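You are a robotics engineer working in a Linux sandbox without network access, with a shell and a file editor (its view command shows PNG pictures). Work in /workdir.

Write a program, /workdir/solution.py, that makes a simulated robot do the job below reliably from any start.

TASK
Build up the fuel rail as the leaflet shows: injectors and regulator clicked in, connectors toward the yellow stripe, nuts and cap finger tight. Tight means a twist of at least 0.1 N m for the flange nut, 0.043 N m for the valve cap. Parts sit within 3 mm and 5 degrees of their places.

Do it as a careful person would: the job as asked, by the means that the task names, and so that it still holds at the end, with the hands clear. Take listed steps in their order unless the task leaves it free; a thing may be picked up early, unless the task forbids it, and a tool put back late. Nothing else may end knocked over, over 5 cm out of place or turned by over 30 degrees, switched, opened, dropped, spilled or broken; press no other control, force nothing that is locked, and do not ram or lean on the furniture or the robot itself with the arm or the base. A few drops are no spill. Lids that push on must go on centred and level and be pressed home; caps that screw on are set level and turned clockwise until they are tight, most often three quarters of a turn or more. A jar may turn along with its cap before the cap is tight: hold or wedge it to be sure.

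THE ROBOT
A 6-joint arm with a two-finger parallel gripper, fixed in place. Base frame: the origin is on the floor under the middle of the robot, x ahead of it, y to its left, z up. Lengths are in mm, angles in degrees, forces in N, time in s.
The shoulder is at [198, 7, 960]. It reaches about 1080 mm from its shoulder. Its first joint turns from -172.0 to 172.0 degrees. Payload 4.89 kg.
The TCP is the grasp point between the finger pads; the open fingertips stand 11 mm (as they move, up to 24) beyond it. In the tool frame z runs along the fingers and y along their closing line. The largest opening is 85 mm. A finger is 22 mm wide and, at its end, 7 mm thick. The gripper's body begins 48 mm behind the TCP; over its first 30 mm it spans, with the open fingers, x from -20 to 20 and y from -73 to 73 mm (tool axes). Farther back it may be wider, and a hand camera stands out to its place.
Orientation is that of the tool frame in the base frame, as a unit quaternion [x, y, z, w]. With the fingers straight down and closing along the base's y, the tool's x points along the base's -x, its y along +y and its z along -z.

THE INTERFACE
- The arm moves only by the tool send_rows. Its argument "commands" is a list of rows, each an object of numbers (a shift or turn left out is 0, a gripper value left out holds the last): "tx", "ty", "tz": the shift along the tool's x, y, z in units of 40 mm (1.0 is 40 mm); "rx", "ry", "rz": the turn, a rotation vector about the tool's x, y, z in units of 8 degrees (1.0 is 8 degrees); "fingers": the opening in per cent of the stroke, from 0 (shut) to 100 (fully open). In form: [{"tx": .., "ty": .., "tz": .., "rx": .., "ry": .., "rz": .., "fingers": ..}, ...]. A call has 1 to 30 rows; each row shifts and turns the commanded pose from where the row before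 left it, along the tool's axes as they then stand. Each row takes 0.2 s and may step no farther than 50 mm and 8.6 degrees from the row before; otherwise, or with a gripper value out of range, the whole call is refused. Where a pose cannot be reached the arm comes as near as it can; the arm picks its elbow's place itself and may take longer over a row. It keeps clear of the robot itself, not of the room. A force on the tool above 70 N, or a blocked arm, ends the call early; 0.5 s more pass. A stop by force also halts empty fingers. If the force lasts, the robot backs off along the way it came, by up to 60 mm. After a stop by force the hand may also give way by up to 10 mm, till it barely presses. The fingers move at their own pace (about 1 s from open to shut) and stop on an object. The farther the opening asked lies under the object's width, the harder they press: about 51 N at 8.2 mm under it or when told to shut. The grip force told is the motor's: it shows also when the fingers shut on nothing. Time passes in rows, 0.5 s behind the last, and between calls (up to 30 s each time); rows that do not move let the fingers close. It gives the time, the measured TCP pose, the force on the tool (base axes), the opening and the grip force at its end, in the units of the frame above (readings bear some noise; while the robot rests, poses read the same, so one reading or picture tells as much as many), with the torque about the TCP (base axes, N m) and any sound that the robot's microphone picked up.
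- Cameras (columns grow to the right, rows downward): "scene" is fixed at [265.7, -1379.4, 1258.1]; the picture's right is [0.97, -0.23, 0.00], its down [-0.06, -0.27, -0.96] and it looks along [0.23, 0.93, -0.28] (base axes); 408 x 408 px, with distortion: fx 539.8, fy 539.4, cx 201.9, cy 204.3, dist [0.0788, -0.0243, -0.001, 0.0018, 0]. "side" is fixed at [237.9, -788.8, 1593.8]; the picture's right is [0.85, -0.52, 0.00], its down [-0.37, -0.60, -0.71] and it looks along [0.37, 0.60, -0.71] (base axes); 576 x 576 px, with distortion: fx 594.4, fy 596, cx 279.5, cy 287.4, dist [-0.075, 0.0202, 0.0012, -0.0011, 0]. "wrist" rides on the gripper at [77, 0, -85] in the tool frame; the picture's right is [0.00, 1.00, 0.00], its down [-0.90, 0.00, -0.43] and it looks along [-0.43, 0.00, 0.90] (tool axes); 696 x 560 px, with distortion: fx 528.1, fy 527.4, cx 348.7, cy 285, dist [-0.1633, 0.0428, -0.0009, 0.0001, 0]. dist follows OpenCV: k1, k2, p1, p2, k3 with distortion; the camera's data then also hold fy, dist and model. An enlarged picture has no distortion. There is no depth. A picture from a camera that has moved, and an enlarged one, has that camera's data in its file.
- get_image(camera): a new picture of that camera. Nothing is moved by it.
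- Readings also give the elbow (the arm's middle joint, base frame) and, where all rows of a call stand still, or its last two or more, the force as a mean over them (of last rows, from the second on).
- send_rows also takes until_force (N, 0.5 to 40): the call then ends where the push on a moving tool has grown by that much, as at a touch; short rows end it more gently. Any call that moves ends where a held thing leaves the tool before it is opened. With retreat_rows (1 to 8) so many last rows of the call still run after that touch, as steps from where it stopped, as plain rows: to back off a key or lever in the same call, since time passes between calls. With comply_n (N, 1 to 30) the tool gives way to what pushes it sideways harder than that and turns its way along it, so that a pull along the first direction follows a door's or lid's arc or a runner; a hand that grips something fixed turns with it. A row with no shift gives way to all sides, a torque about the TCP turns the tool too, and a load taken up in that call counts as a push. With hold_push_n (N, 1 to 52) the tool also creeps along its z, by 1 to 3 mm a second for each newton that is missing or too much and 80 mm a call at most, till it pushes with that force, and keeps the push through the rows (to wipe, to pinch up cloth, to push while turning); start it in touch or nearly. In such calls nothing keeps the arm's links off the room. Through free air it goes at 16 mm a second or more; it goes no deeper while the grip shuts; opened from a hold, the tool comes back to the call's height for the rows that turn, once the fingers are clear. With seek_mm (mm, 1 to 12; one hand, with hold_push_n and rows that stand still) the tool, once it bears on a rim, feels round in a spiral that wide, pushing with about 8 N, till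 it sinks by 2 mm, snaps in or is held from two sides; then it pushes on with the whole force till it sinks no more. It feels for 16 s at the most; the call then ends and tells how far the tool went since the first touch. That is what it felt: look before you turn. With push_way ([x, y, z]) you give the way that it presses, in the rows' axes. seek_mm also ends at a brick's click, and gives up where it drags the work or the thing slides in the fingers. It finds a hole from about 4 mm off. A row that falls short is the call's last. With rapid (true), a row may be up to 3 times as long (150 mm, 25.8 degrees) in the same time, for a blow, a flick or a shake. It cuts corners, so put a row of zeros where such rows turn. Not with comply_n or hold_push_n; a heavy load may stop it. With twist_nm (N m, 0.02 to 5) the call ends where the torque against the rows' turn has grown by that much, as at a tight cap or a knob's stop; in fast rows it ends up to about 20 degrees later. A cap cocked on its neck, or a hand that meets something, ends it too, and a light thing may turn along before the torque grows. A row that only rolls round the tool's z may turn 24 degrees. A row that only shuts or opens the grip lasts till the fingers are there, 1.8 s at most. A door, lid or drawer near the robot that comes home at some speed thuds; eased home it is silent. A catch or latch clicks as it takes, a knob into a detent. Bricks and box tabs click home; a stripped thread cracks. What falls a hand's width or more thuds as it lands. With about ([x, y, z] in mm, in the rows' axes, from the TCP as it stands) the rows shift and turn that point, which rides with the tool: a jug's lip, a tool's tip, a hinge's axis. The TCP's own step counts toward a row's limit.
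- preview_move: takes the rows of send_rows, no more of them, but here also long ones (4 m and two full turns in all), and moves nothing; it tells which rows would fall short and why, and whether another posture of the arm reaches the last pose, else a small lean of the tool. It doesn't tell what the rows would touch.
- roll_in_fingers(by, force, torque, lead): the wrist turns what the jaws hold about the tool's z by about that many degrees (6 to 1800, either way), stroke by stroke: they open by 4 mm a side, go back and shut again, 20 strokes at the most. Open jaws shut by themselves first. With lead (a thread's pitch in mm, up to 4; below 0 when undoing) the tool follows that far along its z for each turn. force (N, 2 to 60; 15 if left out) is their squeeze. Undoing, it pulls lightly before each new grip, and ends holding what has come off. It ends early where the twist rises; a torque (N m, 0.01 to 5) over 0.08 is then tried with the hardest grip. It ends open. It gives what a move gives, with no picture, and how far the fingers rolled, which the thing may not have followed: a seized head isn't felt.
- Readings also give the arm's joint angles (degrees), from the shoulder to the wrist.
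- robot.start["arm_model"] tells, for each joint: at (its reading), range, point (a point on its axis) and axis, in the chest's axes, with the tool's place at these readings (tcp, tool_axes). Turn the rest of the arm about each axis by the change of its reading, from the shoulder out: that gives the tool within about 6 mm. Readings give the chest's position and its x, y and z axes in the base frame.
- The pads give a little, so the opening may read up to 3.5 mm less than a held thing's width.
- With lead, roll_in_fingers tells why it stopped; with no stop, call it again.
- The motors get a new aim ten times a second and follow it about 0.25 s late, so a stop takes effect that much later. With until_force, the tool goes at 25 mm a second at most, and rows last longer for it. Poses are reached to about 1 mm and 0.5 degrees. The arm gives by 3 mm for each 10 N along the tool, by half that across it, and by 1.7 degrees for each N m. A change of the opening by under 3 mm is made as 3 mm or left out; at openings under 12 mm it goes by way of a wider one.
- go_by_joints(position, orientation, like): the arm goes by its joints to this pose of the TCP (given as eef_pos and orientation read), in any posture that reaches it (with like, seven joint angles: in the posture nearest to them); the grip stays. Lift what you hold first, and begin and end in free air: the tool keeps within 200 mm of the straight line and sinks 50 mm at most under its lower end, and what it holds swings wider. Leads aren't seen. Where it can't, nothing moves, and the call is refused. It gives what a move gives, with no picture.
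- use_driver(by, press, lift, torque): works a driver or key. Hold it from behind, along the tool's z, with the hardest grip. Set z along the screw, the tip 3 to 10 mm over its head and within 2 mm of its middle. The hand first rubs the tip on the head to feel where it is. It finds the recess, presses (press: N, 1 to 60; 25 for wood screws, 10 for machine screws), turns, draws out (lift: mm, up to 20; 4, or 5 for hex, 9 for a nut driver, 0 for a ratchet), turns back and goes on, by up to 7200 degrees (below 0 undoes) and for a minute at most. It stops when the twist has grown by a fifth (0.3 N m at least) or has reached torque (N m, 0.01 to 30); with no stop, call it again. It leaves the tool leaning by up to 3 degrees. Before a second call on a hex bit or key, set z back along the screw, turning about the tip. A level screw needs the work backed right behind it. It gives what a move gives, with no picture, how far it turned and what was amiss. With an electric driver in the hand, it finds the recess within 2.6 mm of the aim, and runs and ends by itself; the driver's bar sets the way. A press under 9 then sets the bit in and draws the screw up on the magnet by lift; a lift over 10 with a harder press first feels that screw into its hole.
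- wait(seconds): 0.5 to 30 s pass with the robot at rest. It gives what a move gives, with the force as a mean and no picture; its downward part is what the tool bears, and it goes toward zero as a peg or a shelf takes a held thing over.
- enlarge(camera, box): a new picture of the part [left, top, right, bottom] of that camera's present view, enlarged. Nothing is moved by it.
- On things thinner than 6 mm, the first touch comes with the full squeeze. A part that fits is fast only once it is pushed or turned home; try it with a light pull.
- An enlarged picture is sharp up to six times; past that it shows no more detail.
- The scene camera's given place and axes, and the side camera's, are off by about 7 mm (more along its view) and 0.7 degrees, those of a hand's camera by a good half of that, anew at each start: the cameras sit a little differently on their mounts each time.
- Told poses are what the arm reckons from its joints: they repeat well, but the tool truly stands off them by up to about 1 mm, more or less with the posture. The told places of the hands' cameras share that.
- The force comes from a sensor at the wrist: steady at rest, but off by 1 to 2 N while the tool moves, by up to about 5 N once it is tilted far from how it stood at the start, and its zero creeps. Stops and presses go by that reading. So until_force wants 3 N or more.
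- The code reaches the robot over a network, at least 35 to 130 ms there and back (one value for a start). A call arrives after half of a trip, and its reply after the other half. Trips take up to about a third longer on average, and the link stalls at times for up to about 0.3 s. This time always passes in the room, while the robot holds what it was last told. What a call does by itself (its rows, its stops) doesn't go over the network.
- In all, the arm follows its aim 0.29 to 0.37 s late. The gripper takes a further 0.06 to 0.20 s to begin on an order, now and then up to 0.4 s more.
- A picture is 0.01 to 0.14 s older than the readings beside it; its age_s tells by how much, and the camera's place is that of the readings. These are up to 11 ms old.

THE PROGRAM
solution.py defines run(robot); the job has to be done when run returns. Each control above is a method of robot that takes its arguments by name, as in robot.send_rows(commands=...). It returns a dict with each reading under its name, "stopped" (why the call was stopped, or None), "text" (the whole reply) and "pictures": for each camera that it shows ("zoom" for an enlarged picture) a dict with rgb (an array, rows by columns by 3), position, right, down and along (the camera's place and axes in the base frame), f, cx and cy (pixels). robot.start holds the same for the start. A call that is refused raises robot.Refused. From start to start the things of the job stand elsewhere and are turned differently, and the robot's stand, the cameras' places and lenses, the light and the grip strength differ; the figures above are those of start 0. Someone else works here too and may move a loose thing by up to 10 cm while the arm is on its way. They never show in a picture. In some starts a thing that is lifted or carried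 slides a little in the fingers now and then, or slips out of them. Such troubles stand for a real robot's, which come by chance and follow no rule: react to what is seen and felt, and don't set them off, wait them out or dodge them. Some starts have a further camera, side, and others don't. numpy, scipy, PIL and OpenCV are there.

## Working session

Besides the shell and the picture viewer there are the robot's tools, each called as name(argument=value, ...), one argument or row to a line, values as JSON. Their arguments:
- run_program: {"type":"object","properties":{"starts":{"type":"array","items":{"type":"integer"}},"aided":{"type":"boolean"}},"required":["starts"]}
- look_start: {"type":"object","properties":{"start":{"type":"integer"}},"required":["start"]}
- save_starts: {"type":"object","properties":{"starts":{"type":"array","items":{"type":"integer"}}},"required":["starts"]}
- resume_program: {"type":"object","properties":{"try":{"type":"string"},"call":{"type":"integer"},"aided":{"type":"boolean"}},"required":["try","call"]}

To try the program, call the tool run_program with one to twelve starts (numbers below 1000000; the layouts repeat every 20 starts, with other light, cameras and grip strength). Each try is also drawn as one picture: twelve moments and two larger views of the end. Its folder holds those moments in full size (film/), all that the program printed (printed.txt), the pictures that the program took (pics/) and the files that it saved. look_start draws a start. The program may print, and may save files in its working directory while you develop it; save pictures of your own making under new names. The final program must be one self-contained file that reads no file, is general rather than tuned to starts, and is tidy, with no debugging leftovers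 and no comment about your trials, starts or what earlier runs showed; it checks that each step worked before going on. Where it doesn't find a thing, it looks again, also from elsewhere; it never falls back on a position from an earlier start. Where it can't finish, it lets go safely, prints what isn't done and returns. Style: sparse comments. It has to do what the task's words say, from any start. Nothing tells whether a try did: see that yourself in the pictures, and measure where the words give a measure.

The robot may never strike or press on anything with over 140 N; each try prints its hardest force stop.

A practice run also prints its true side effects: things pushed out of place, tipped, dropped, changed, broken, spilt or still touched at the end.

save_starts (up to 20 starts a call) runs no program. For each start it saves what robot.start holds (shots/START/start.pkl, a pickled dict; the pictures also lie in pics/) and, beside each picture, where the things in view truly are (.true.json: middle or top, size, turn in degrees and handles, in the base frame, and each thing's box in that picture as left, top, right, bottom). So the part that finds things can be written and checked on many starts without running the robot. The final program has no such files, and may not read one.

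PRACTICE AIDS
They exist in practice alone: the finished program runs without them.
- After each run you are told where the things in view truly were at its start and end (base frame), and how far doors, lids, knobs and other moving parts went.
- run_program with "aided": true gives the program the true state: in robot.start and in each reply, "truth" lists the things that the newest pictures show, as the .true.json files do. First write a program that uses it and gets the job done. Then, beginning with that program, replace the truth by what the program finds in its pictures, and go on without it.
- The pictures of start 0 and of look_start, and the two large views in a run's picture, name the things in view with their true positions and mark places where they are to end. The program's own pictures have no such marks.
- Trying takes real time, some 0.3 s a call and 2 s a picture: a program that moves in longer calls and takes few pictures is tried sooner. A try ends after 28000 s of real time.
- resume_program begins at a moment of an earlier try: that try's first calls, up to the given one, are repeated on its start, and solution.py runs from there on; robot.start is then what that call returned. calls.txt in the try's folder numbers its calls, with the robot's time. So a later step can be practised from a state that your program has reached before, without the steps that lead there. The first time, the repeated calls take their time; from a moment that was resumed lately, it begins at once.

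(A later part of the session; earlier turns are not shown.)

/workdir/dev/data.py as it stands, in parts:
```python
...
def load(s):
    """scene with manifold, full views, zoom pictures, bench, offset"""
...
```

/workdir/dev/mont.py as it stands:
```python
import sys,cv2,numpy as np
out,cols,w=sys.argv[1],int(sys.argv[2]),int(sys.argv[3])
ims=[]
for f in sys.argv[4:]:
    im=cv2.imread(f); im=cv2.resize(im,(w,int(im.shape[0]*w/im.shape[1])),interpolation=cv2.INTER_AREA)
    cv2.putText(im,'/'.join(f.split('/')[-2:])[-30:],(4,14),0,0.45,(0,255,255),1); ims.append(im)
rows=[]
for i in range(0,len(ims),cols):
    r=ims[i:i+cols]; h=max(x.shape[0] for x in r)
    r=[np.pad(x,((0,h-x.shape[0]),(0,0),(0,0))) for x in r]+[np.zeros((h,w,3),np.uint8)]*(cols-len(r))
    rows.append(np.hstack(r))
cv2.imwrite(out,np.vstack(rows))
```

```bash
cd /workdir && cat src/j_job.py dev/hook.py dev/build.sh dev/last.sh dev/x_one.py dev/x_exp.py dev/st.py dev/why.py
```

```text
# ---------------------------------------------------------------- handling

# The opening of the fingers for pressing on a part, and the height at which they meet it.
CROWNS = {INJECTOR: (0, 68), REGULATOR: (13, 40)}
# A thread's pitch, its length, and the torque to which it is tightened.
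THREADS = {NUT: (1.25, 7.5, 0.2), CAP: (0.8, 4.0, 0.075)}
# How far a held part is expected to be off, in shifts and turns along its own axes.
SWAY = {INJECTOR: (3, 3, 3, 4, 4, 6), REGULATOR: (3, 3, 3, 4, 4, 1), RAIL: (3, 0.7, 2, 0.2, 2, 0.7),
        NUT: (2, 2, 1, 1.5, 1.5, 3), CAP: (2, 2, 1, 1.5, 1.5, 1)}


class Job(Worker):
    """Takes the parts to their seats."""

    def seats(self, kind):
        """The places at which a part of this kind is still to be fitted."""
        manifold, rail = self.scene.first(MANIFOLD), self.scene.first(RAIL)
        if kind is INJECTOR:
            seats = [Seat(manifold, shift([x, 0, BOSS_TOP - INJECTOR_STUB]) @ spin(Z, -90), INJECTOR_STUB, True) for x in BORES]
        elif kind is RAIL:
            seats = [Seat(manifold, shift((POST_TOP - EAR_UNDER) * Z), STUD_TOP - POST_TOP, True)]
        else:
            host, spots, entry = {
                NUT: (manifold, [(x, y, NUT_SEAT) for x, y in STUDS], STUD_TOP - NUT_SEAT),
                REGULATOR: (rail, [(PORT_X, 0, PORT_TOP - REGULATOR_STUB)], REGULATOR_STUB),
                CAP: (rail, [(VALVE_X, 0, VALVE_BASE)], VALVE_TOP - VALVE_BASE)}[kind]
            seats = [Seat(host, shift(spot) @ spin(Z, yaw), entry, True) for spot, yaw in product(spots, range(0, 360, 30))]
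        return self.vacant(seats)

    def stands(self, kind):
        """The holes of the white block in which a part of this kind can be stood up."""
        block, holes, top, stub = {INJECTOR: (LARGE_BLOCK, LARGE_HOLES, LARGE_TOP, INJECTOR_STUB),
                                   REGULATOR: (SMALL_BLOCK, SMALL_HOLES, SMALL_TOP, REGULATOR_STUB)}.get(kind, (None, (), 0, 0))
        host = self.scene.first(block)
        return self.vacant([Seat(host, shift([x, y, top - stub]) @ spin(Z, yaw), stub)
                            for (x, y), yaw in product(holes, ROUND) if host])

    def vacant(self, seats):
        taken = [thing.seat.pose[:3, 3] for thing in self.scene.things if thing.seat and thing.kind is not RAIL]
        return [seat for seat in seats if all(norm(seat.pose[:3, 3] - point) > 10 for point in taken)]

    def clearings(self, thing, lie):
        """Places on the bench at which a part that lies like this has room all round."""
        manifold, others, seats = self.scene.first(MANIFOLD), self.scene.hindrances(thing), []
        base, points = self.planner.kinematics.base, thing.kind.shape.points[::7]
        for x, y in product(range(-480, 481, 60), (-115, -60, 0, 60, 120)):
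            spot = carry(manifold.pose, [x, y, 0])
            if 350 < norm((spot - base)[:2]) < 720 and norm((spot - thing.middle)[:2]) > 30:
                for yaw in range(0, 360, 30):
                    seat = Seat(manifold, shift([x, y, 0]) @ spin(Z, yaw) @ lie)
                    inside = carry(seat.place, points)[:, 1].min() > -175
                    if inside and others.clearance(carry(seat.pose, points), 0, 45) >= 45:
                        seats.append(seat)
        return seats

    def goals(self, thing, aside):
        """Sets of seats for a part's next move, the best first, each with the lean that the tool may have there."""
        if not aside:
            yield self.seats(thing.kind), 1
            if not thing.seat:
                yield self.stands(thing.kind), 62
        for tilt, roll in thing.kind.rests:
            yield self.clearings(thing, lying(tilt, roll, thing.kind.shape)), 62
        if thing.kind is INJECTOR:
            yield self.clearings(thing, lying(92, 180 - bearing(thing.pose[2]), thing.kind.shape)), 62

    def plan(self, thing, aside=False):
        """The next move of a part on its way to being fitted, or out of the way."""
        for (seats, steepest), margin in ((goal, margin) for goal in self.goals(thing, aside) for margin in (3, 1)):
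            transfer = self.planner.transfer(self.arm.aim, thing, seats, steepest, margin)
            if transfer:
                return transfer
        return None

    def approach(self, thing, aside=False):
        """Brings the hand before a part and measures it from there; gives its next move, if it has one."""
        seen = None
        for _ in range(5):
            transfer = self.plan(thing, aside)
            if thing.seen_from > 300 and not (transfer and transfer.seat.entry) and self.face(thing.middle, 230, without=thing):
                self.locate(thing)
                continue
            if not transfer:
                return None
            ready = thing.pose @ transfer.grasp.tool @ shift(-STAND_OFF * Z)
            change = np.inf if seen is None else np.abs(difference(seen, ready)).max()
            self.arm.grip(transfer.opening)
            if change > 8:
                self.go(ready)
            if change < 20:
                return transfer
            seen = self.arm.pose
            self.locate(thing)
        raise Trouble(f'the pictures of the {thing.kind.name} disagree')

    def pick(self, transfer):
        arm, thing, grasp = self.arm, transfer.thing, transfer.grasp
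        tool = thing.pose @ grasp.tool
        arm.slide(tool @ shift(-50 * Z))
        if not arm.slide(tool, until_force=8) and difference(arm.pose, tool)[2] > 2:
            arm.slide(tool @ shift(-STAND_OFF * Z))
            self.lose(thing, thing.middle, 'or something beside it is in the way of the fingers')
        arm.grip(0)
        self.held, self.hold = thing, inverse(thing.pose) @ arm.pose
        self.hold = inverse(self.hold)
        rise, thing.seat = LIFT + (thing.seat.entry if thing.seat else 0), None
        arm.slide(shift(rise * Z) @ arm.aim)
        self.check_hold()

    def measure_hold(self, view):
        """Measures how the part sits in the fingers."""
        thing, tool = self.held, self.arm.pose
        kind, pose = thing.kind, tool @ self.hold
        found = [self.scene.settle(kind, pose, [view], thing, 3, SWAY[kind])]
        if found[0].quality < 0.5:
            moves = [shift(step * axis) for axis in (X, Z) for step in (-10, -5, 5, 10)] + [spin(Y, turn) for turn in (-25, -12, 12, 25)]
            pivot = tool @ shift(fingertip(self.arm.gap) * Z - 8 * Z)
            found += [self.scene.settle(kind, pivot @ move @ inverse(pivot) @ pose, [view], thing, 3, SWAY[kind]) for move in moves]
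        best = max(found, key=lambda t: t.merit)
        if best.quality < 0.3:
            raise Trouble(f'the {kind.name} has moved in the fingers')
        thing.pose = turned_like(kind, best.pose, pose)
        self.hold = inverse(tool) @ thing.pose

    def measure_host(self, host, views):
        found = self.scene.settle(host.kind, host.pose, views, host, 3, (2, 2, 0.7, 0.01, 0.01, 1))
        if found.quality > 0.3:
            host.pose = found.pose

    def offer(self, transfer):
        """Holds the part just above its seat; gives the tool's pose at which it is seated."""
        arm, seat, shape = self.arm, transfer.seat, transfer.thing.kind.shape
        self.go(shift((seat.entry + HOVER) * Z) @ seat.pose @ inverse(self.hold))
        self.check_hold()
        close = self.look(np.vstack([ball(carry(arm.pose @ self.hold, shape.middle), shape.radius + 6),
                                     ball(carry(seat.pose, seat.entry * Z), 12)]))
        self.measure_hold(close)
        if seat.entry:
            self.measure_host(seat.host, [close, self.look()])
        goal = seat.pose @ inverse(self.hold)
        arm.slide(shift((seat.entry + 10) * Z) @ goal)
        arm.creep(shift((seat.entry + 3) * Z) @ goal)
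        self.check_hold()
        return goal

    def insert(self, goal, short):
        """Lowers the part till it is no more than so far short of its seat, feeling for the way in if need be."""
        arm = self.arm
        arm.slide(shift(-3 * Z) @ goal, until_force=5 if self.held.kind in THREADS else 8)
        for options in ({}, {'seek_mm': 3}):
            if arm.pose[2, 3] > goal[2, 3] + short:
                arm.push(6 if self.held.kind in THREADS else 12, **options)
        self.check_hold()
        if arm.pose[2, 3] > goal[2, 3] + short + 1:
            raise Trouble(f'the {self.held.kind.name} does not go in')

    def leave(self, transfer):
        arm, thing, seat = self.arm, transfer.thing, transfer.seat
        arm.ease()
        thing.pose, thing.seat = seat.pose, seat if seat.entry else None
        arm.grip(transfer.release)
        self.held = None
        arm.slide(arm.aim @ shift(-STAND_OFF * Z))

    def press(self, thing):
        """Presses on a part's top with the fingertips."""
        arm, (gap, top) = self.arm, CROWNS[thing.kind]
        tool = pointing(-Z, arm.aim[:3, 0], carry(thing.pose, (top + fingertip(gap)) * Z))
        arm.grip(gap)
        self.go(shift(15 * Z) @ tool)
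        arm.slide(shift(-4 * Z) @ tool, until_force=8)
        arm.push(52, 14)
        arm.ease()
        arm.slide(shift(30 * Z) @ tool)

    def click_in(self, transfer, goal):
        arm, thing, before = self.arm, transfer.thing, self.arm.clicks
        self.insert(goal, 3)
        if arm.clicks == before:
            arm.push(28, 10)
        self.leave(transfer)
        self.verify(thing)
        for _ in range(2):
            if arm.clicks == before:
                self.press(thing)
        if arm.clicks == before:
            raise Trouble(f'the {thing.kind.name} does not click in')

    def screw_on(self, transfer, goal):
        arm, thing, seat = self.arm, transfer.thing, transfer.seat
        pitch, travel, torque = THREADS[thing.kind]
        self.insert(goal, seat.entry - 1)
        goal = pointing(-Z, goal[:3, 0], np.r_[seat.pose[:2, 3], goal[2, 3]])
        turned = 0
        while turned < 360 * travel / pitch + 1800:
            turned += arm.roll(720, pitch, torque)
            if 'torque asked' in arm.text:
                break
            arm.slide(pointing(-Z, arm.pose[:3, 0], goal[:3, 3] + max(0, travel - pitch * turned / 360) * Z))
        tight = 'torque asked' in arm.text
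        self.leave(transfer)
        self.verify(thing)
        if not tight:
            raise Trouble(f'the {thing.kind.name} does not get tight')

    def verify(self, thing):
        """Looks whether a part is in its seat."""
        view = self.look_at(thing.middle, thing.kind.shape.radius + 8)
        found = max((self.scene.settle(thing.kind, thing.pose @ spin(Z, roll), [view], thing, 2, (1, 1, 3, 1.5, 1.5, 10))
                     for roll in ((0, 20, 40) if thing.kind is NUT else (0,))), key=lambda t: t.merit)
        return found

    def move_on(self, thing, aside=False):
        """Takes a part one step further on its way."""
        transfer = self.approach(thing, aside)
        if not transfer:
            raise Trouble(f'there is no room to take the {thing.kind.name}')
        self.pick(transfer)
        goal = self.offer(transfer)
        if not transfer.seat.final:
            self.insert(goal, 3)
            self.leave(transfer)
        elif thing.kind in THREADS:
            self.screw_on(transfer, goal)
        elif thing.kind is RAIL:
            self.insert(goal, 1.5)
            self.arm.push(20)
            self.leave(transfer)
            self.verify(thing)
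        else:
            self.click_in(transfer, goal)
        thing.fitted = transfer.seat.final
# ---------------------------------------------------------------- DEV
import pickle, time, os, base64, traceback
np.set_printoptions(precision=2, suppress=True, linewidth=200)
LOG = [None]
def say(*a):
    print(*a, file=LOG[0], flush=True)
class Spy:
    def __init__(self, robot, n=0):
        self._r = robot; self.start = robot.start; self.Refused = robot.Refused; self.n = n; self.last = robot.start
        self.log = LOG[0] = open('log.txt', 'w'); self.shots = {}
    def __getattr__(self, name):
        f = getattr(self._r, name)
        def call(**k):
            r = f(**k); self.n += 1
            a = {x: (len(y) if x == 'commands' and 'fingers' not in y[0] else [round(y[0]['fingers'] * OPEN / 100, 1)] if x == 'commands' else np.round(y, 2).tolist() if not isinstance(y, str) else y) for x, y in k.items() if x != 'push_way'}
            if 'eef_pos' in r:
                self.last = r
                extra = [l for l in r['text'].split('\n') if not l.split(':')[0] in ('time_s', 'eef_pos', 'orientation', 'force', 'wrist_torque', 'finger_gap', 'grasp_force', 'joint angles', 'elbow', 'chest position', 'chest axes') and not l.startswith('joints allow')]
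                say(self.n, r['time_s'], name.replace('send_rows', 'rows'), *(f'{x}={y}' for x, y in a.items()), '->', r['eef_pos'], 'F', r['force'], 'gap', r['finger_gap'], r['grasp_force'], 'STOP' if r['stopped'] else '', '|', ' '.join(e for e in extra if not e.startswith('mean f')).replace('the force on the tool changed by as much as was asked; the commanded pose now lies on the row\'s line, as far along as the tool got', 'touch'))
            else:
                for p in r.get('pictures', {}).values():
                    self.shots[self.n] = dict({x: y for x, y in p.items() if x != 'rgb'}, eef_pos=self.last['eef_pos'], orientation=self.last['orientation'], gap=self.last['finger_gap'], truth=r.get('truth'))
                    pickle.dump(self.shots, open('shots.pkl', 'wb'))
            return r
        return call
KINDS = {k.name: k for k in (MANIFOLD, LEAFLET, *WANTED)}
def dump(job):
    T = job.scene.things
    ix = lambda t: None if t is None or t not in T else T.index(t)
    seat = lambda s: s and (ix(s.host), s.place, s.entry, s.final)
    return dict(n=job.robot.n, level=job.scene.level, fences=[vars(f) for f in job.scene.fences], bench=job.bench, offset=job.offset, held=ix(job.held), hold=job.hold, aim=job.arm.aim,
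                things=[dict(vars(t), kind=t.kind.name, seat=seat(t.seat)) for t in T], kin=vars(job.planner.kinematics),
                lens={k: v for k, v in vars(job.lens).items() if k not in ('rgb', 'tints', 'hand')},
                more={k: v for k, v in vars(job).items() if isinstance(v, (int, float, str, np.ndarray))})
def checkpoint(job):
    pickle.dump(dump(job), open(f'state_{job.robot.n}.pkl', 'wb')); say('## checkpoint', job.robot.n)
def restore(S, robot=None):
    job = Job.__new__(Job); job.robot = robot; job.scene = sc = Scene(); sc.level = S['level']; sc.fences = [Solids(**f) for f in S['fences']]
    sc.things = [Thing(**dict(t, kind=KINDS[t['kind']], seat=None)) for t in S['things']]
    for t, d in zip(sc.things, S['things']):
        if d['seat']: t.seat = Seat(sc.things[d['seat'][0]], *d['seat'][1:])
    job.arm = Arm(robot) if robot else Arm.__new__(Arm); job.arm.aim = S['aim']
    if not robot: job.arm.pose = S['aim']; job.arm.gap = OPEN
    job.planner = Planner.__new__(Planner); job.planner.scene = sc; job.planner.kinematics = k = Kinematics.__new__(Kinematics); vars(k).update(S['kin'])
    job.planner.stand = slab((-120, 120), (-120, 120), (-1000, 60), shift(k.base))
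    job.lens = View.__new__(View); vars(job.lens).update(S['lens']); vars(job).update(S['more'])
    job.missed = S['more'].get('missed'); job.bench, job.offset, job.hold = S['bench'], S['offset'], S['hold']; job.held = None if S['held'] is None else sc.things[S['held']]
    return job
def begin(robot):
    if STATE:
        S = pickle.loads(base64.b64decode(STATE)); return restore(S, Spy(robot, S['n']))
    return Job(Spy(robot))
def tell(job):
    M = job.scene.first(MANIFOLD).pose
    for t in job.scene.things:
        say('  ', t.kind.name, t.middle.round(1), 'm', carry(inverse(M), t.middle).round(1), 'tilt %.1f q %.2f' % (angle_between(t.pose[:3, 2], Z), t.quality), 'fitted' * t.fitted)
def picture(view, items, name):
    im = np.clip(view.rgb[..., ::-1], 0, 255).astype(np.uint8).copy()
    allso = Solids.join([s.solids.at(p) for s, p in items] + [view.hand])
    for s, p in items:
        scale = view.focal[0] / norm(carry(p, s.middle) - view.eye)
        rows = s.edges(carry(inverse(p), view.eye), 7 / scale); P = carry(p, rows[:, :3])
        vis = allso.cast(view.eye, unit(P - view.eye))[0] > np.linalg.norm(P - view.eye, axis=1) - 0.5 - 2 * rows[:, 6]
        for u in view.project(P[vis]):
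            if abs(u).max() < 5000: cv2.circle(im, (int(u[0] * 16), int(u[1] * 16)), 20, (255, 0, 255), -1, cv2.LINE_AA, 4)
    cv2.putText(im, name, (5, 25), 0, 0.9, (0, 0, 255), 2); cv2.imwrite(f'o_{name}.jpg', im)
def wrapped(cls, name):
    def deco(g):
        f = getattr(cls, name); setattr(cls, name, lambda self, *a, **k: g(f, self, *a, **k))
    return deco
LAST = {}
@wrapped(Worker, 'look')
def _(f, self, *a):
    LAST['view'] = f(self, *a); return LAST['view']
_refine = refine
def refine(*a):
    r = _refine(*a); LAST['q'] = max(LAST.get('q', 0), r[1]); return r
@wrapped(Worker, 'locate')
def _(f, self, thing):
    old = thing.pose; LAST['q'] = 0; t0 = time.process_time()
    try: return f(self, thing)
    finally:
        say('  locate', self.robot.n, thing.kind.name, 'q %.2f' % LAST['q'], 'moved', thing.middle - carry(old, thing.kind.shape.middle), difference(old, thing.pose)[3:], 'foot %.1f' % foot(thing.kind, thing.pose), 'tilt %.1f' % angle_between(thing.pose[:3, 2], Z), '%.1fs' % (time.process_time() - t0))
        picture(LAST['view'], [(thing.kind.shape, thing.pose)], f'{self.robot.n:03d}_loc')
@wrapped(Job, 'verify')
def _(f, self, thing):
    LAST['q'] = 0; r = None
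    try: r = f(self, thing); return r
    finally:
        say('  verify', self.robot.n, thing.kind.name, 'q %.2f' % LAST['q'], r and difference(thing.pose, turned_like(thing.kind, r.pose, thing.pose)))
        picture(LAST['view'], [(thing.kind.shape, (r or thing).pose)], f'{self.robot.n:03d}_ver')
@wrapped(Job, 'measure_hold')
def _(f, self, *a):
    old = self.hold; LAST['q'] = 0; m = self.held.kind.shape.middle
    try: return f(self, *a)
    finally: report_hold(self, old, m)
def report_hold(self, old, m):
    r = None; say('  hold', self.robot.n, 'q %.2f' % LAST['q'], 'shift', carry(self.hold, m) - carry(old, m), 'foot', self.hold[:3, 3] - old[:3, 3], 'turn', turn_of(self.hold @ inverse(old)))
    picture(LAST['view'], [(self.held.kind.shape, self.arm.pose @ self.hold)], f'{self.robot.n:03d}_hold'); return r
@wrapped(Job, 'measure_host')
def _(f, self, host, *a):
    old = host.pose; LAST['q'] = 0; r = f(self, host, *a)
    say('  host', self.robot.n, host.kind.name, 'q %.2f' % LAST['q'], difference(old, host.pose), 'z %.2f' % host.pose[2, 3])
    picture(a[0][0], [(host.kind.shape, host.pose), (self.held.kind.shape, self.arm.pose @ self.hold)], f'{self.robot.n:03d}_host'); return r
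@wrapped(Job, 'plan')
def _(f, self, thing, *a):
    t0 = time.process_time(); t = f(self, thing, *a)
    if not t: return say('  plan', thing.kind.name, 'NONE', '%.1fs' % (time.process_time() - t0))
    say('  plan', thing.kind.name, 'w', t.grasp.width, 'at', t.grasp.tool[:3, 3], 'leans %.0f %.0f' % (lean_of(thing.pose @ t.grasp.tool), lean_of(t.seat.pose @ t.grasp.tool)), 'open', t.opening, t.release, t.seat.host.kind.name, t.seat.place[:3, 3], '%.1fs' % (time.process_time() - t0)); return t
@wrapped(Job, 'insert')
def _(f, self, goal, *a):
    say('  above', self.arm.pose[:3, 3] - goal[:3, 3], 'lean %.1f' % lean_of(goal))
    try: return f(self, goal, *a)
    finally: say('  left', self.arm.pose[:3, 3] - goal[:3, 3])
#!/bin/bash
# build.sh [dev script [state.pkl]]  -> solution.py
cd /workdir
python3 - "$@" <<'Q'
import sys,glob,base64
parts=[open(f).read().strip('\n') for f in sorted(glob.glob('src/*.py'))]
if len(sys.argv)>1:
    st=base64.b64encode(open(sys.argv[2],'rb').read()) if len(sys.argv)>2 else None
    parts+=[open('dev/hook.py').read().strip('\n'),f'STATE = {st!r}',open(sys.argv[1]).read().strip('\n')]
open('solution.py','w').write('\n\n\n'.join(parts)+'\n')
Q
python3 -c "import ast;ast.parse(open('/workdir/solution.py').read())"
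#!/bin/bash
# last.sh [grep pattern] : log of the newest run
cd /workdir/runs; d=$(ls -dt 0* | head -1); echo $d; grep -E "${1:-.}" $d/log.txt | cut -c1-${2:-260}
def run(robot):
    job = begin(robot)
    try:
        if not STATE: job.survey(); tell(job); checkpoint(job)
        while job.scene.loose(INJECTOR):
            thing = min(job.scene.loose(INJECTOR), key=lambda t: (not t.seat, t.middle[1]))
            job.move_on(thing); checkpoint(job)
        t = job.approach(job.scene.first(RAIL)); job.pick(t); goal = job.offer(t); checkpoint(job); job.insert(goal); checkpoint(job)
    except Exception:
        say(traceback.format_exc())
def run(robot):
    job = begin(robot); arm = job.arm; r = job.robot; sc = job.scene
    try:
        arm.grip(OPEN); rail = sc.first(RAIL); reg = sc.first(REGULATOR)
        for name, p, rad in (('valve', carry(rail.pose, [-125, 0, 35]), 45), ('port', carry(rail.pose, [110, 0, 35]), 50), ('reg', reg.middle, 38)):
            for side, tilt in ((0, 2), (10, 45), (100, 45), (190, 42), (280, 45)):
                way = np.cos(np.radians(tilt)) * Z + np.sin(np.radians(tilt)) * heading(side)
                C = [pointing(-way, heading(y), p + 210 * way) @ inverse(MOUNT) for y in range(0, 360, 15)]
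                C = sorted((c for c in C if job.planner.travel(arm.aim, c) < np.inf and job.planner.room(c, hand_shape(85).points, sc.obstacles(), 20) >= 20), key=lambda c: lean_of(c) + job.planner.travel(arm.aim, c) / 10)
                try: job.go(C[0])
                except (Trouble, IndexError): say('skip', name, side); continue
                job.look_at(p, rad); say('#', name, r.n); job.look()
    except Exception:
        say(traceback.format_exc())
exec(open('/workdir/dev/lib.py').read())
STATE=None
exec(open('/workdir/dev/hook.py').read().split("def picture(")[0])
LOG[0]=sys.stdout
def state(p): return restore(pickle.load(open(p if p[0]=='/' else '/workdir/runs/'+p,'rb')))
from collections import Counter
def why(job,thing,seats,steepest,margin):
    P=job.planner; sc=job.scene; C=Counter(); obstacles=Solids.join([sc.solids(thing),*sc.fences]); goal=seats[0].pose; kind=thing.kind
    def clear(gap,poses,solids,least): return all(P.room(p,hand_shape(round(gap)).points,solids,least+1)>least for p in poses)
    for g in GRASPS[kind]:
        tool=thing.pose@g.tool
        if not(lean_of(tool)<70 and lean_of(goal@g.tool)<=steepest and abs(tool[2,1])<0.6): continue
        own=kind.shape.solids.at(thing.pose)
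        if P.kinematics.solve(tool) is None: r='reach'
        elif not clear(g.width,[tool],sc.top(),1.2): r='bench'
        elif own.clearance(carry(tool,hand_shape(round(g.width+2)).points),0,1)<0: r='own'
        elif not clear(g.width,[tool],obstacles,margin): r='obst:'+min(sc.things,key=lambda t:99 if t is thing else t.solids.clearance(carry(tool,hand_shape(round(g.width)).points))).kind.name
        elif not P.opening(kind,thing.pose,g,LIFT,obstacles,margin): r='way'
        else: r='ok' if any(P.opening(kind,s.pose,g,s.entry+LIFT,obstacles,1.0) for s in seats) else 'seat'
        C[g.width,r]+=1
    return sorted(C.items())
```

```bash
cd /workdir && cat dev/dims2.py dev/lib.py dev/data.py dev/x_survey.py; ls runs; ls runs/017_start0 | head -30
```

```text
exec(open('/workdir/dev/st.py').read())
src=open('/workdir/dev/dims.py').read()
class D(dict): __getattr__=dict.__getitem__
def fit_dims(build,d,pose,views,reaches,others,fixed=(),pose_spread=(2,2,2,3,3,3),sp=2.,wobble=0.3):
    keys=[k for k in d if k not in fixed]; nv=len(views); n=len(keys); C=[v.camera for v in views]
    x=np.zeros(n+6+3*nv); spread=np.r_[[sp]*n,pose_spread,[wobble]*(3*nv)]
    cur=lambda x:D(d,**{k:d[k]+x[i] for i,k in enumerate(keys)})
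    cam=lambda x,i:shift(x[n+6+3*i:n+9+3*i])@C[i]
    for reach in reaches:
        s=build(cur(x)); P=pose@nudge(x[n:n+6]); x0=x.copy(); vs=[build(cur(x+1e-3*e)) for e in np.eye(len(x))[:n]]; M=[];J=[]
        for i,v in enumerate(views):
            v.camera=cam(x,i); m=match_edges(v,s,P,others(v),reach); M.append(m)
            eye=carry(inverse(P),v.eye); pitch=1.0; E=s.edges(eye,pitch)[:,:3]
            idx=np.array([np.argmin(np.abs(E-p).sum(1)) for p in m.points],int); cols=[]
            for t in vs:
                E2=t.edges(eye,pitch)[:,:3]; cols.append((E2[idx]-E[idx])/1e-3 if len(E2)==len(E) else np.zeros((len(idx),3)))
            J.append(np.stack(cols,-1))
        def mis(x):
            P=pose@nudge(x[n:n+6])
            return np.concatenate([((m.view.project(carry(P,m.points+j@(x[:n]-x0[:n])),cam(x,i))*m.normals).sum(1)-m.offsets)/m.scale for i,(m,j) in enumerate(zip(M,J))])
        w=np.concatenate([m.weights for m in M]); x=least_squares(mis,w,spread,max(.12,reach/3),x); r=mis(x)
    print('med',np.median(np.abs(r[w>.2])).round(3),'q',(w*(np.abs(r)<.3)).sum()/sum(m.sought for m in M), 'pose',x[n:n+6],'wob',np.abs(x[n+6:]).max())
    for i,v in enumerate(views): v.camera=cam(x,i)
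    print({k:round(float(v),2) for k,v in cur(x).items()}); return build(cur(x)),pose@nudge(x[n:n+6])
job=state('015_start0/state_243.pkl'); sc=job.scene; S=shots('017_start0')
def reg(d):
    s=Shape(2.5)
    s.turned([(d.a,0),(d.b,d.bz),(d.b,d.st)],STEEL)
    s.turned([(d.c,d.st),(d.d,d.dz),(d.d,d.e0)],BRASS); s.turned([(d.e,d.e0),(d.e,d.e1)],BRASS)
    s.turned([(d.f,d.e1),(d.f,d.fz),(d.g,d.gz)],BRASS); s.turned([(d.h,d.gz),(d.h,d.hz)],BRASS); return s.done()
def rail(d):
    s=Shape(3); w,r=d.w,d.r
    for x in (-145,-72.5,0,72.5):
        s.box((x,x+72.5),(-w+r/2,w-r/2),(d.z0+r/2,d.z1-r/2),STEEL,edges=False)
        for y,z in product((-w+r,w-r),(d.z0+r,d.z1-r)):
            s.cones.append((shift([0,y,z])@spin(Y,90),r,x,r,x+72.5))
    for x,z in product((-d.l+r,d.l-r),(d.z0+r,d.z1-r)): s.cones.append((shift([x,0,z])@spin(X,90),r,-8,r,8))
    for x in BORES: s.turned([(d.cr,d.c0),(d.cr,d.z0)],STEEL,shift([x,0,0]))
    for x,y in STUDS:
        s.turned([(d.er,d.e0),(d.er,d.e1)],STEEL,shift([x,y,0])); s.ring(d.eh,d.e1,shift([x,y,0]))
        s.box((x-d.tw,x+d.tw),(d.ty,y-8),(d.e0,d.e1),STEEL)
    s.turned([(d.pr,d.z1),(d.pr,d.pt)],STEEL,shift(d.px*X)); s.ring(d.pc,d.pt,shift(d.px*X)); s.ring(d.ph,d.pt-1,shift(d.px*X),sunk=2)
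    s.hexagon(d.vh,d.z1,d.vb,BRASS,shift(d.vx*X)@spin(Z,30))
    s.turned([(d.vr,d.vb),(d.vr,d.vt-1),(d.vr2,d.vt)],BRASS,shift(d.vx*X))
    s.turned([(d.ir,145),(d.ir,d.il)],STEEL,shift(d.iz*Z)@spin(Y,-90)); return s.done()
if sys.argv[1]=='reg':
    t=sc.first(REGULATOR); V=[view_of(S[n],job.bench,job.offset) for n in (277,281,284,287)]
    d=D(a=4,b=6,bz=2,st=10,c=15.9,d=17.8,dz=12.5,e0=21.5,e=19,e1=24.5,f=17.8,fz=34,g=11.9,gz=40,h=2.5,hz=50)
    p=refine(t.kind.shape,t.pose,V,sc.screens(t),(3,2,1.3),(4,4,4,8,8,8))[0]
    s,p=fit_dims(reg,d,p,V,(2,1.5,1,.8,.6,.5,.5),sc.screens(t)); print(carry(p,s.middle))
else:
    t=sc.first(RAIL); V=[view_of(S[n],job.bench,job.offset) for n in (246,249,252,255,258,261,265,268,271,274)]
    d=D(w=11,r=3,z0=13,z1=33.2,l=145,cr=11.4,c0=0,er=11,e0=29.5,e1=34.5,eh=4.55,tw=7.5,ty=10,pr=12.9,pt=45.7,px=125,pc=7.5,ph=6.3,vh=12.1,vb=37.3,vx=-125,vr=3.75,vt=45,vr2=3.0,ir=4,il=165,iz=23)
    s,p=fit_dims(rail,d,t.pose,V,(1.5,1,1,.8,.8,.6,.5,.5,.5),sc.screens(t),fixed=("r","c0"),pose_spread=(1,1,.01,.01,.01,.5)); V=V[1:4]+V[6:9]; print(p[2,3])

ims=[]
for v,c in zip(V,[[-125,0,40]]*3+[[125,0,44]]*3):
    im=overlay(v,[(s,p)],scale=2,pitch=0.8); u=(v.project(carry(p,c))*2).astype(int); ims.append(cv2.getRectSubPix(im,(500,402),(float(u[0]),float(u[1]))))
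sheet(ims,3,450)
import sys,pickle,json
exec(''.join(open('/workdir/src/'+f).read() for f in sorted(__import__('os').listdir('/workdir/src')) if f.endswith('.py')))
np.set_printoptions(precision=2,suppress=True,linewidth=150)
NONE=Solids.join([])
def overlay(view,items,scale=1,pitch=1.0):
    im=cv2.resize(np.clip(view.rgb[...,::-1],0,255).astype(np.uint8),None,fx=scale,fy=scale,interpolation=cv2.INTER_CUBIC).copy()
    allso=Solids.join([s.solids.at(p) for s,p in items])
    for s,p in items:
        rows=s.edges(carry(inverse(p),view.eye),pitch); P=carry(p,rows[:,:3])
        if not len(P): continue
        vis=allso.cast(view.eye,unit(P-view.eye))[0]>np.linalg.norm(P-view.eye,axis=1)-0.5-2*rows[:,6]
        for u in (view.project(P[vis])+0.5)*scale-0.5:
            if abs(u).max()<5000: cv2.circle(im,(int(u[0]*16),int(u[1]*16)),16,(255,0,255),-1,cv2.LINE_AA,4)
    return im
def sheet(ims,cols,w,path='/tmp/a.png'):
    ims=[cv2.resize(i,(w,int(w*560/696)),interpolation=cv2.INTER_AREA) for i in ims]
    while len(ims)%cols: ims.append(ims[0]*0)
    cv2.imwrite(path,np.vstack([np.hstack(ims[i:i+cols]) for i in range(0,len(ims),cols)]))
def shots(run):
    """call number -> picture dict (with tool, gap)"""
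    from PIL import Image; import glob
    S=pickle.load(open(f'/workdir/runs/{run}/shots.pkl','rb'))
    F=[f for f in sorted(glob.glob(f'/workdir/runs/{run}/pics/*.png')) if '/000_' not in f]
    for (n,p),f in zip(S.items(),F[len(F)-len(S):]):
        p['file']=f
        p['tool']=frame(Rotation.from_quat(p['orientation']).as_matrix(),p['eef_pos']); p['zoom']='dist' not in p
    return S
def view_of(p,bench=None,offset=np.eye(4)):
    from PIL import Image
    rgb=np.asarray(Image.open(p['file']).convert('RGB'))
    return View(dict(p,rgb=rgb),bench_shade(rgb) if bench is None else bench,offset,p['tool'],p['gap'])
exec(open('/workdir/dev/lib.py').read())
import os,time
RUNS={0:'009_start0',4:'009_start4',**{s:f'010_start{s}' for s in (1,2,3,5,6,7,10,12,13,16,17,19)}}
def truth(s):
    T=[]
    for cam in ('scene','side'):
        f=f'/workdir/shots/{s}/pics/000_{cam}.true.json'
        if os.path.exists(f): T+=json.load(open(f))['things']
    for p in shots(RUNS[s]).values(): T+=p['truth'] or []
    out=[]
    for t in T:
        if not any(o['name']==t['name'] and norm(np.subtract(o['centre'],t['centre']))<3 for o in out): out.append(t)
    return out
def load(s):
    """scene with manifold, full views, zoom pictures, bench, offset"""
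    S=shots(RUNS[s]); full=[p for p in S.values() if not p['zoom']]; full=full[-6:] if s!=19 else full[:4]
    bench=bench_shade(np.asarray(__import__('PIL.Image').Image.open(full[1]['file']).convert('RGB')))
    V=[view_of(p,bench) for p in full]; f=f'/tmp/cal{s}.pkl'
    if not os.path.exists(f):
        m=max((t for v in V[:3] for t in Scene().spot(MANIFOLD,v)),key=lambda t:t.quality); man,off=calibrate(V[:3],m.pose); pickle.dump((man.pose,man.quality,off),open(f,'wb'))
    pose,q,off=pickle.load(open(f,'rb'))
    for v in V: v.camera=v.told@off
    sc=Scene(); sc.things.append(Thing(MANIFOLD,pose,q)); sc.level=pose[2,3]
    return sc,V,[p for p in S.values() if p['zoom']],bench,off
def run(robot):
    robot = Spy(robot); w = Worker(robot); t0 = time.process_time()
    views = w.find_manifold(); sc = w.scene; M = sc.first(MANIFOLD)
    print('man', file=robot.log, flush=True); 0 and print(M.pose[:3, 3], round(bearing(M.pose[:3, 0]), 1), round(M.quality, 2), difference(np.eye(4), w.offset), robot.n)
    seen = []
    for x in (380, 0, -380):
        if not w.face(carry(M.pose, [x, 30, 0]), 540, yaws=[bearing(M.pose[:3, 0]) + a for a in (0, 90, 180, 270)]):
            print('no view', x); continue
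        v = w.look(); views.append(v)
        if len(sc.things) == 1: sc.things.append(sc.find_leaflet(views))
        for kind in (LARGE_BLOCK, SMALL_BLOCK, REGULATOR, INJECTOR, NUT, CAP):
            for px in sc.evidence(v, kind).patches(kind, sc.level + 15):
                p = v.on_level(px, sc.level + 15)
                if sc.on_bench(p) and v.shows(px, 30) and all(norm(p - q) > 15 for q in seen):
                    seen.append(p); w.look_at(p, kind.shape.radius + 15)
                    print(robot.n, kind.name, carry(inverse(M.pose), p)[:2].round(), file=robot.log, flush=True)
    pickle.dump((M.pose, w.offset, w.bench), open('cal.pkl', 'wb'))

002_start0
003_start0
004_start0
005_start0
006_start0
006_start1
006_start2
006_start3
006_start4
006_start5
006_start6
006_start7
006_start8
006_start9
007_start0
008_start0
008_start4
009_start0
009_start4
010_start1
010_start10
010_start12
010_start13
010_start16
010_start17
010_start19
010_start2
010_start3
010_start5
010_start6
010_start7
011_start0
012_start0
013_start0
014_start0
015_start0
016_start0
017_start0
calls.txt
film
film.png
log.txt
pics
printed.txt
shots.pkl
solution.py
```

View /workdir/start0/pics/000_side.png

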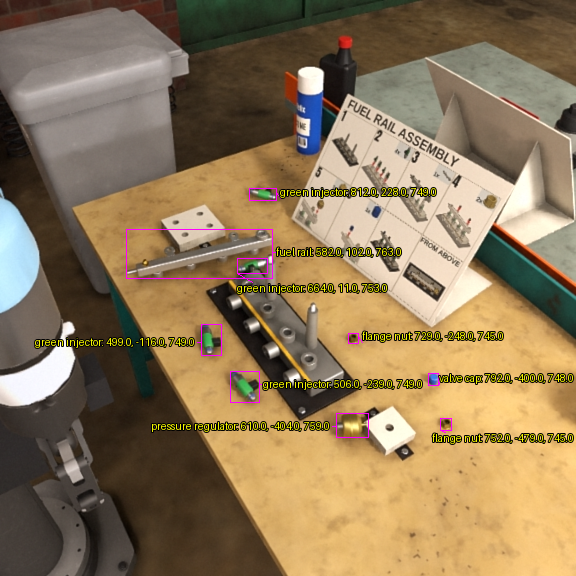

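```bash
cd /workdir && cut -c1-230 runs/016_start0/log.txt | head -120; python3 -c "
import pickle;s=pickle.load(open('shots/0/start.pkl','rb'));print(s['arm_model']['range'])"
```

```text
  plan valve cap w 15.7 at [-0.    0.   28.46] leans 0 0 open 29.7 29.7 rail [-125.    0.   38.] 0.1s
244 446.4 rows commands=[29.7] -> [610.1, -170.8, 934.5] F [-0.2, 0.1, -0.5] gap 30.0 0.1  | 
245 449.1 rows commands=10 -> [792.2, -400.1, 838.0] F [0.0, 0.2, -0.2] gap 30.0 0.2  | 
  locate 246 valve cap q 0.64 moved [-0.31 -0.34  0.  ] [ 0.  0. -0.] foot 739.1 tilt 0.0 0.5s
  plan valve cap w 15.7 at [-0.    0.   28.46] leans 0 0 open 29.7 29.7 rail [-125.    0.   38.] 0.1s
247 450.9 rows commands=3 -> [792.3, -400.1, 817.8] F [0.2, -0.1, 0.5] gap 30.0 0.1  | 
248 453.8 rows commands=4 until_force=8 -> [792.5, -400.0, 768.1] F [0.2, 0.1, 0.3] gap 30.0 0.2  | 
249 455.2 rows commands=[0.0] -> [792.5, -400.0, 768.1] F [0.2, 0.0, 0.4] gap 16.1 50.5  | 
250 456.5 rows commands=3 -> [792.6, -400.1, 807.6] F [0.1, 0.1, -0.4] gap 16.1 50.9  | 
251 460.0 rows commands=14 -> [609.9, -43.9, 923.2] F [0.2, -0.4, 0.0] gap 16.1 51.0  | 
  hold 252 q 0.69 shift [0.11 1.37 0.18] foot [0.03 1.4  0.18] turn [-0.22 -0.53 -0.  ]
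  host 253 rail q 0.34 [-0.47 -0.51 -0.01 -0.   -0.   -0.08] z 835.27
254 461.5 rows commands=2 -> [609.5, -44.3, 919.2] F [0.5, 0.1, 0.3] gap 16.1 50.4  | 
255 462.8 rows commands=3 -> [609.1, -44.2, 912.3] F [0.4, 0.0, 0.0] gap 16.1 50.5  | 
## checkpoint 255
  above [0.52 0.28 9.9 ] lean 0.6
256 463.9 rows commands=2 until_force=5 -> [608.9, -44.2, 907.8] F [0.3, -0.2, 0.2] gap 16.1 50.2 STOP | stopped in row 1: touch
257 465.5 wait seconds=1.0 -> [608.9, -44.3, 907.8] F [0.0, -0.2, 0.5] gap 16.1 51.0  | 
  left [0.32 0.18 5.4 ]
259 515.2 roll_in_fingers by=720 force=20 torque=0.08 lead=0.8 -> [610.0, -44.7, 910.1] F [0.3, -0.4, -0.1] gap 24.0 0.0  | fingers rolled: 720.0 strokes: 5
[ 1.42 -0.22  7.7 ] 720.0 None
261 563.0 roll_in_fingers by=720 force=20 torque=0.08 lead=0.8 -> [608.6, -45.9, 910.9] F [0.5, -0.1, 0.1] gap 23.5 0.0 STOP | fingers rolled: 387.0 strokes: 4 stopped: the twist at the wrist rose to the torque asked for
[ 0.02 -1.42  8.5 ] 387.0 the twist at the wrist rose to the torque asked for
263 580.5 roll_in_fingers by=180 force=20 torque=0.1 lead=0.8 -> [608.1, -45.5, 910.2] F [0.4, -0.2, -0.2] gap 22.3 0.1 STOP | fingers rolled: 1.0 strokes: 2 stopped: the twist at the wrist rose to the torque asked for
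264 594.2 roll_in_fingers by=180 force=20 torque=0.15 lead=0.8 -> [608.1, -46.1, 913.4] F [0.2, -0.5, 1.1] gap 0.0 41.3 STOP | fingers rolled: 0.0 strokes: 1 stopped: the grip shut on nothing
265 596.3 roll_in_fingers by=180 force=20 torque=0.2 lead=0.8 -> [608.1, -46.1, 913.5] F [0.4, -0.7, 0.9] gap 0.0 40.9 STOP | fingers rolled: 0.0 strokes: 0 stopped: the jaws are shut, and hold nothing
266 598.4 roll_in_fingers by=180 force=20 torque=0.3 lead=0.8 -> [608.1, -46.1, 913.5] F [0.3, -0.6, 0.9] gap 0.0 41.0 STOP | fingers rolled: 0.0 strokes: 0 stopped: the jaws are shut, and hold nothing
267 600.6 roll_in_fingers by=180 force=20 torque=0.45 lead=0.8 -> [608.1, -46.1, 913.5] F [0.1, -0.9, 1.2] gap 0.0 40.9 STOP | fingers rolled: 0.0 strokes: 0 stopped: the jaws are shut, and hold nothing
268 602.0 rows commands=[29.7] -> [608.1, -46.1, 913.4] F [0.2, -0.3, -0.1] gap 30.0 0.1  | 
269 603.7 rows commands=5 -> [605.9, -47.5, 983.1] F [0.5, -0.1, -0.3] gap 30.0 0.2  | 
  verify 270 valve cap q 0.83 [-0.38 -0.33 -0.05 -0.1  -2.01  0.  ]
  plan regulator w 37 at [-13.47   0.    32.78] leans 26 60 open 51 51 regulator block [0.  0.  7.7] 0.4s
271 605.4 rows commands=[51.0] -> [605.9, -47.4, 982.9] F [0.6, -0.3, -0.2] gap 50.9 0.0  | 
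272 609.7 rows commands=18 -> [642.9, -423.0, 834.6] F [1.2, -0.1, 0.0] gap 50.9 0.1  | 
  locate 273 regulator q 0.67 moved [ 4.08 -0.74  4.25] [ 0.13 -0.02 -0.  ] foot 743.4 tilt 86.2 1.7s
  plan regulator w 37 at [-13.47   0.    32.78] leans 26 60 open 51 51 regulator block [0.  0.  7.7] 0.2s
274 612.8 rows commands=2 -> [639.3, -419.3, 821.1] F [1.0, -0.2, 0.1] gap 50.9 0.0  | 
275 615.6 rows commands=4 until_force=8 -> [619.8, -409.6, 776.2] F [1.4, -0.1, 0.4] gap 50.9 0.0  | 
276 617.1 rows commands=[0.0] -> [619.9, -409.6, 776.3] F [1.6, -0.1, 0.7] gap 36.7 50.6  | 
277 618.3 rows commands=3 -> [619.9, -409.3, 815.9] F [1.3, -0.1, -0.9] gap 36.7 51.2  | 
278 623.2 rows commands=21 -> [653.1, -452.4, 802.5] F [1.9, 1.6, 0.3] gap 36.7 50.6  | 
  hold 279 q 0.58 shift [-0.49 -0.2   2.03] foot [-0.58 -0.14  1.88] turn [-0.07 -0.42 -0.12]
  host 280 regulator block q 0.88 [ 1.23 -0.17  0.28 -0.   -0.    0.07] z 739.42
281 624.5 rows commands=2 -> [653.2, -452.4, 800.5] F [1.8, 1.6, 0.3] gap 36.7 50.6  | 
282 625.8 rows commands=3 -> [652.9, -452.6, 794.0] F [1.9, 0.8, 1.2] gap 36.7 50.5  | 
  above [-0.15  0.35 12.84] lean 60.2
283 627.1 rows commands=2 until_force=8 -> [652.9, -453.0, 785.9] F [1.8, 1.4, 1.7] gap 36.7 50.4 STOP | stopped in row 2: touch
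284 629.3 rows commands=8 hold_push_n=12 -> [652.8, -453.1, 785.8] F [0.9, 3.9, 12.2] gap 36.7 51.1  | 
285 634.4 rows commands=8 hold_push_n=12 seek_mm=3 -> [651.1, -453.2, 785.6] F [2.0, 1.7, 1.3] gap 36.7 51.1 STOP | the tool went since the first touch: [-1.7, 0.0, 0.0] stopped in row 8: it sank and bears again, or is held from t
286 635.9 wait seconds=1.0 -> [651.1, -453.2, 785.6] F [1.9, 1.0, 0.7] gap 36.7 50.5  | 
  left [-1.95 -0.25  4.44]
Traceback (most recent call last):
  File "solution.py", line 1806, in run
    while not thing.fitted: job.move_on(thing); checkpoint(job)
                            ~~~~~~~~~~~^^^^^^^
  File "solution.py", line 1660, in move_on
    self.insert(goal, 3)
    ~~~~~~~~~~~^^^^^^^^^
  File "solution.py", line 1742, in <lambda>
    f = getattr(cls, name); setattr(cls, name, lambda self, *a, **k: g(f, self, *a, **k))
                                                                     ~^^^^^^^^^^^^^^^^^^
  File "solution.py", line 1786, in _
    try: return f(self, goal, *a)
                ~^^^^^^^^^^^^^^^^
  File "solution.py", line 1594, in insert
    raise Trouble(f'the {self.held.kind.name} does not go in')
<run_path>.Trouble: the regulator does not go in

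[[-170.0, 170.0], [-95.0, 112.0], [0.0, 0.0], [2.0, 164.0], [-66.0, 273.0], [-170.0, 170.0], [-175.0, 175.0]]
```

```bash
cd /workdir && ls runs/016_start0/*.jpg; grep -h -E "hold " runs/01[2-6]_start0/log.txt | grep -v rows | cut -c1-150; python3 dev/mont.py /tmp/a.png 2 600 runs/016_start0/o_252_hold.jpg runs/016_start0/o_253_host.jpg
```

```text
runs/016_start0/o_246_loc.jpg
runs/016_start0/o_252_hold.jpg
runs/016_start0/o_253_host.jpg
runs/016_start0/o_270_ver.jpg
runs/016_start0/o_273_loc.jpg
runs/016_start0/o_279_hold.jpg
runs/016_start0/o_280_host.jpg
  hold 34 q 0.77 shift [-0.42 -0.52  1.38] foot [-0.35 -0.46  1.28] turn [-0.11  0.21  0.06]
  hold 48 q 0.72 shift [-0.19 -0.38 -0.08] foot [ 0.04 -0.47 -0.1 ] turn [0.16 0.14 1.22]
  hold 76 q 0.65 shift [-0.37  0.15 -1.29] foot [-0.29  0.18 -1.14] turn [ 1.16  0.02 -0.67]
  hold 90 q 0.54 shift [-0.17  0.41  0.57] foot [-0.18  0.42  0.57] turn [ 0.02 -0.2  -0.91]
  hold 116 q 0.78 shift [ 1.03 -0.71 -1.6 ] foot [ 1.01 -0.44 -1.83] turn [ 1.65 -0.74 -1.01]
  hold 134 q 0.73 shift [ 0.27 -0.45  0.78] foot [ 0.29 -0.37  0.88] turn [ 0.55 -0.29  0.13]
  hold 147 q 0.68 shift [ 0.08 -0.41  1.26] foot [ 0.22 -0.17  1.1 ] turn [-0.14  0.33  0.38]
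  hold 162 q 0.72 shift [ 0.72 -0.51  0.15] foot [0.96 0.01 0.25] turn [-0.91  0.17  1.31]
  hold 189 q 0.66 shift [ 0.56  0.12 -0.43] foot [ 0.72 -0.15 -0.01] turn [ 1.61  0.44 -0.36]
  hold 205 q 0.51 shift [-0.22  0.48 -1.49] foot [ 0.01  0.31 -1.46] turn [ 0.28  0.4  -0.02]
  hold 224 q 0.55 shift [ 0.19 -0.36 -0.63] foot [-0.   -1.28 -1.26] turn [ 2.42 -0.36 -0.2 ]
  hold 252 q 0.64 shift [-0.61  0.01 -0.05] foot [-0.72  0.01 -0.05] turn [-0.   -1.23 -0.14]
  hold 252 q 0.69 shift [0.11 1.37 0.18] foot [0.03 1.4  0.18] turn [-0.22 -0.53 -0.  ]
265 596.3 roll_in_fingers by=180 force=20 torque=0.2 lead=0.8 -> [608.1, -46.1, 913.5] F [0.4, -0.7, 0.9] gap 0.0 40.9 STOP | fingers rolled: 0.0 stro
266 598.4 roll_in_fingers by=180 force=20 torque=0.3 lead=0.8 -> [608.1, -46.1, 913.5] F [0.3, -0.6, 0.9] gap 0.0 41.0 STOP | fingers rolled: 0.0 stro
267 600.6 roll_in_fingers by=180 force=20 torque=0.45 lead=0.8 -> [608.1, -46.1, 913.5] F [0.1, -0.9, 1.2] gap 0.0 40.9 STOP | fingers rolled: 0.0 str
  hold 279 q 0.58 shift [-0.49 -0.2   2.03] foot [-0.58 -0.14  1.88] turn [-0.07 -0.42 -0.12]
```

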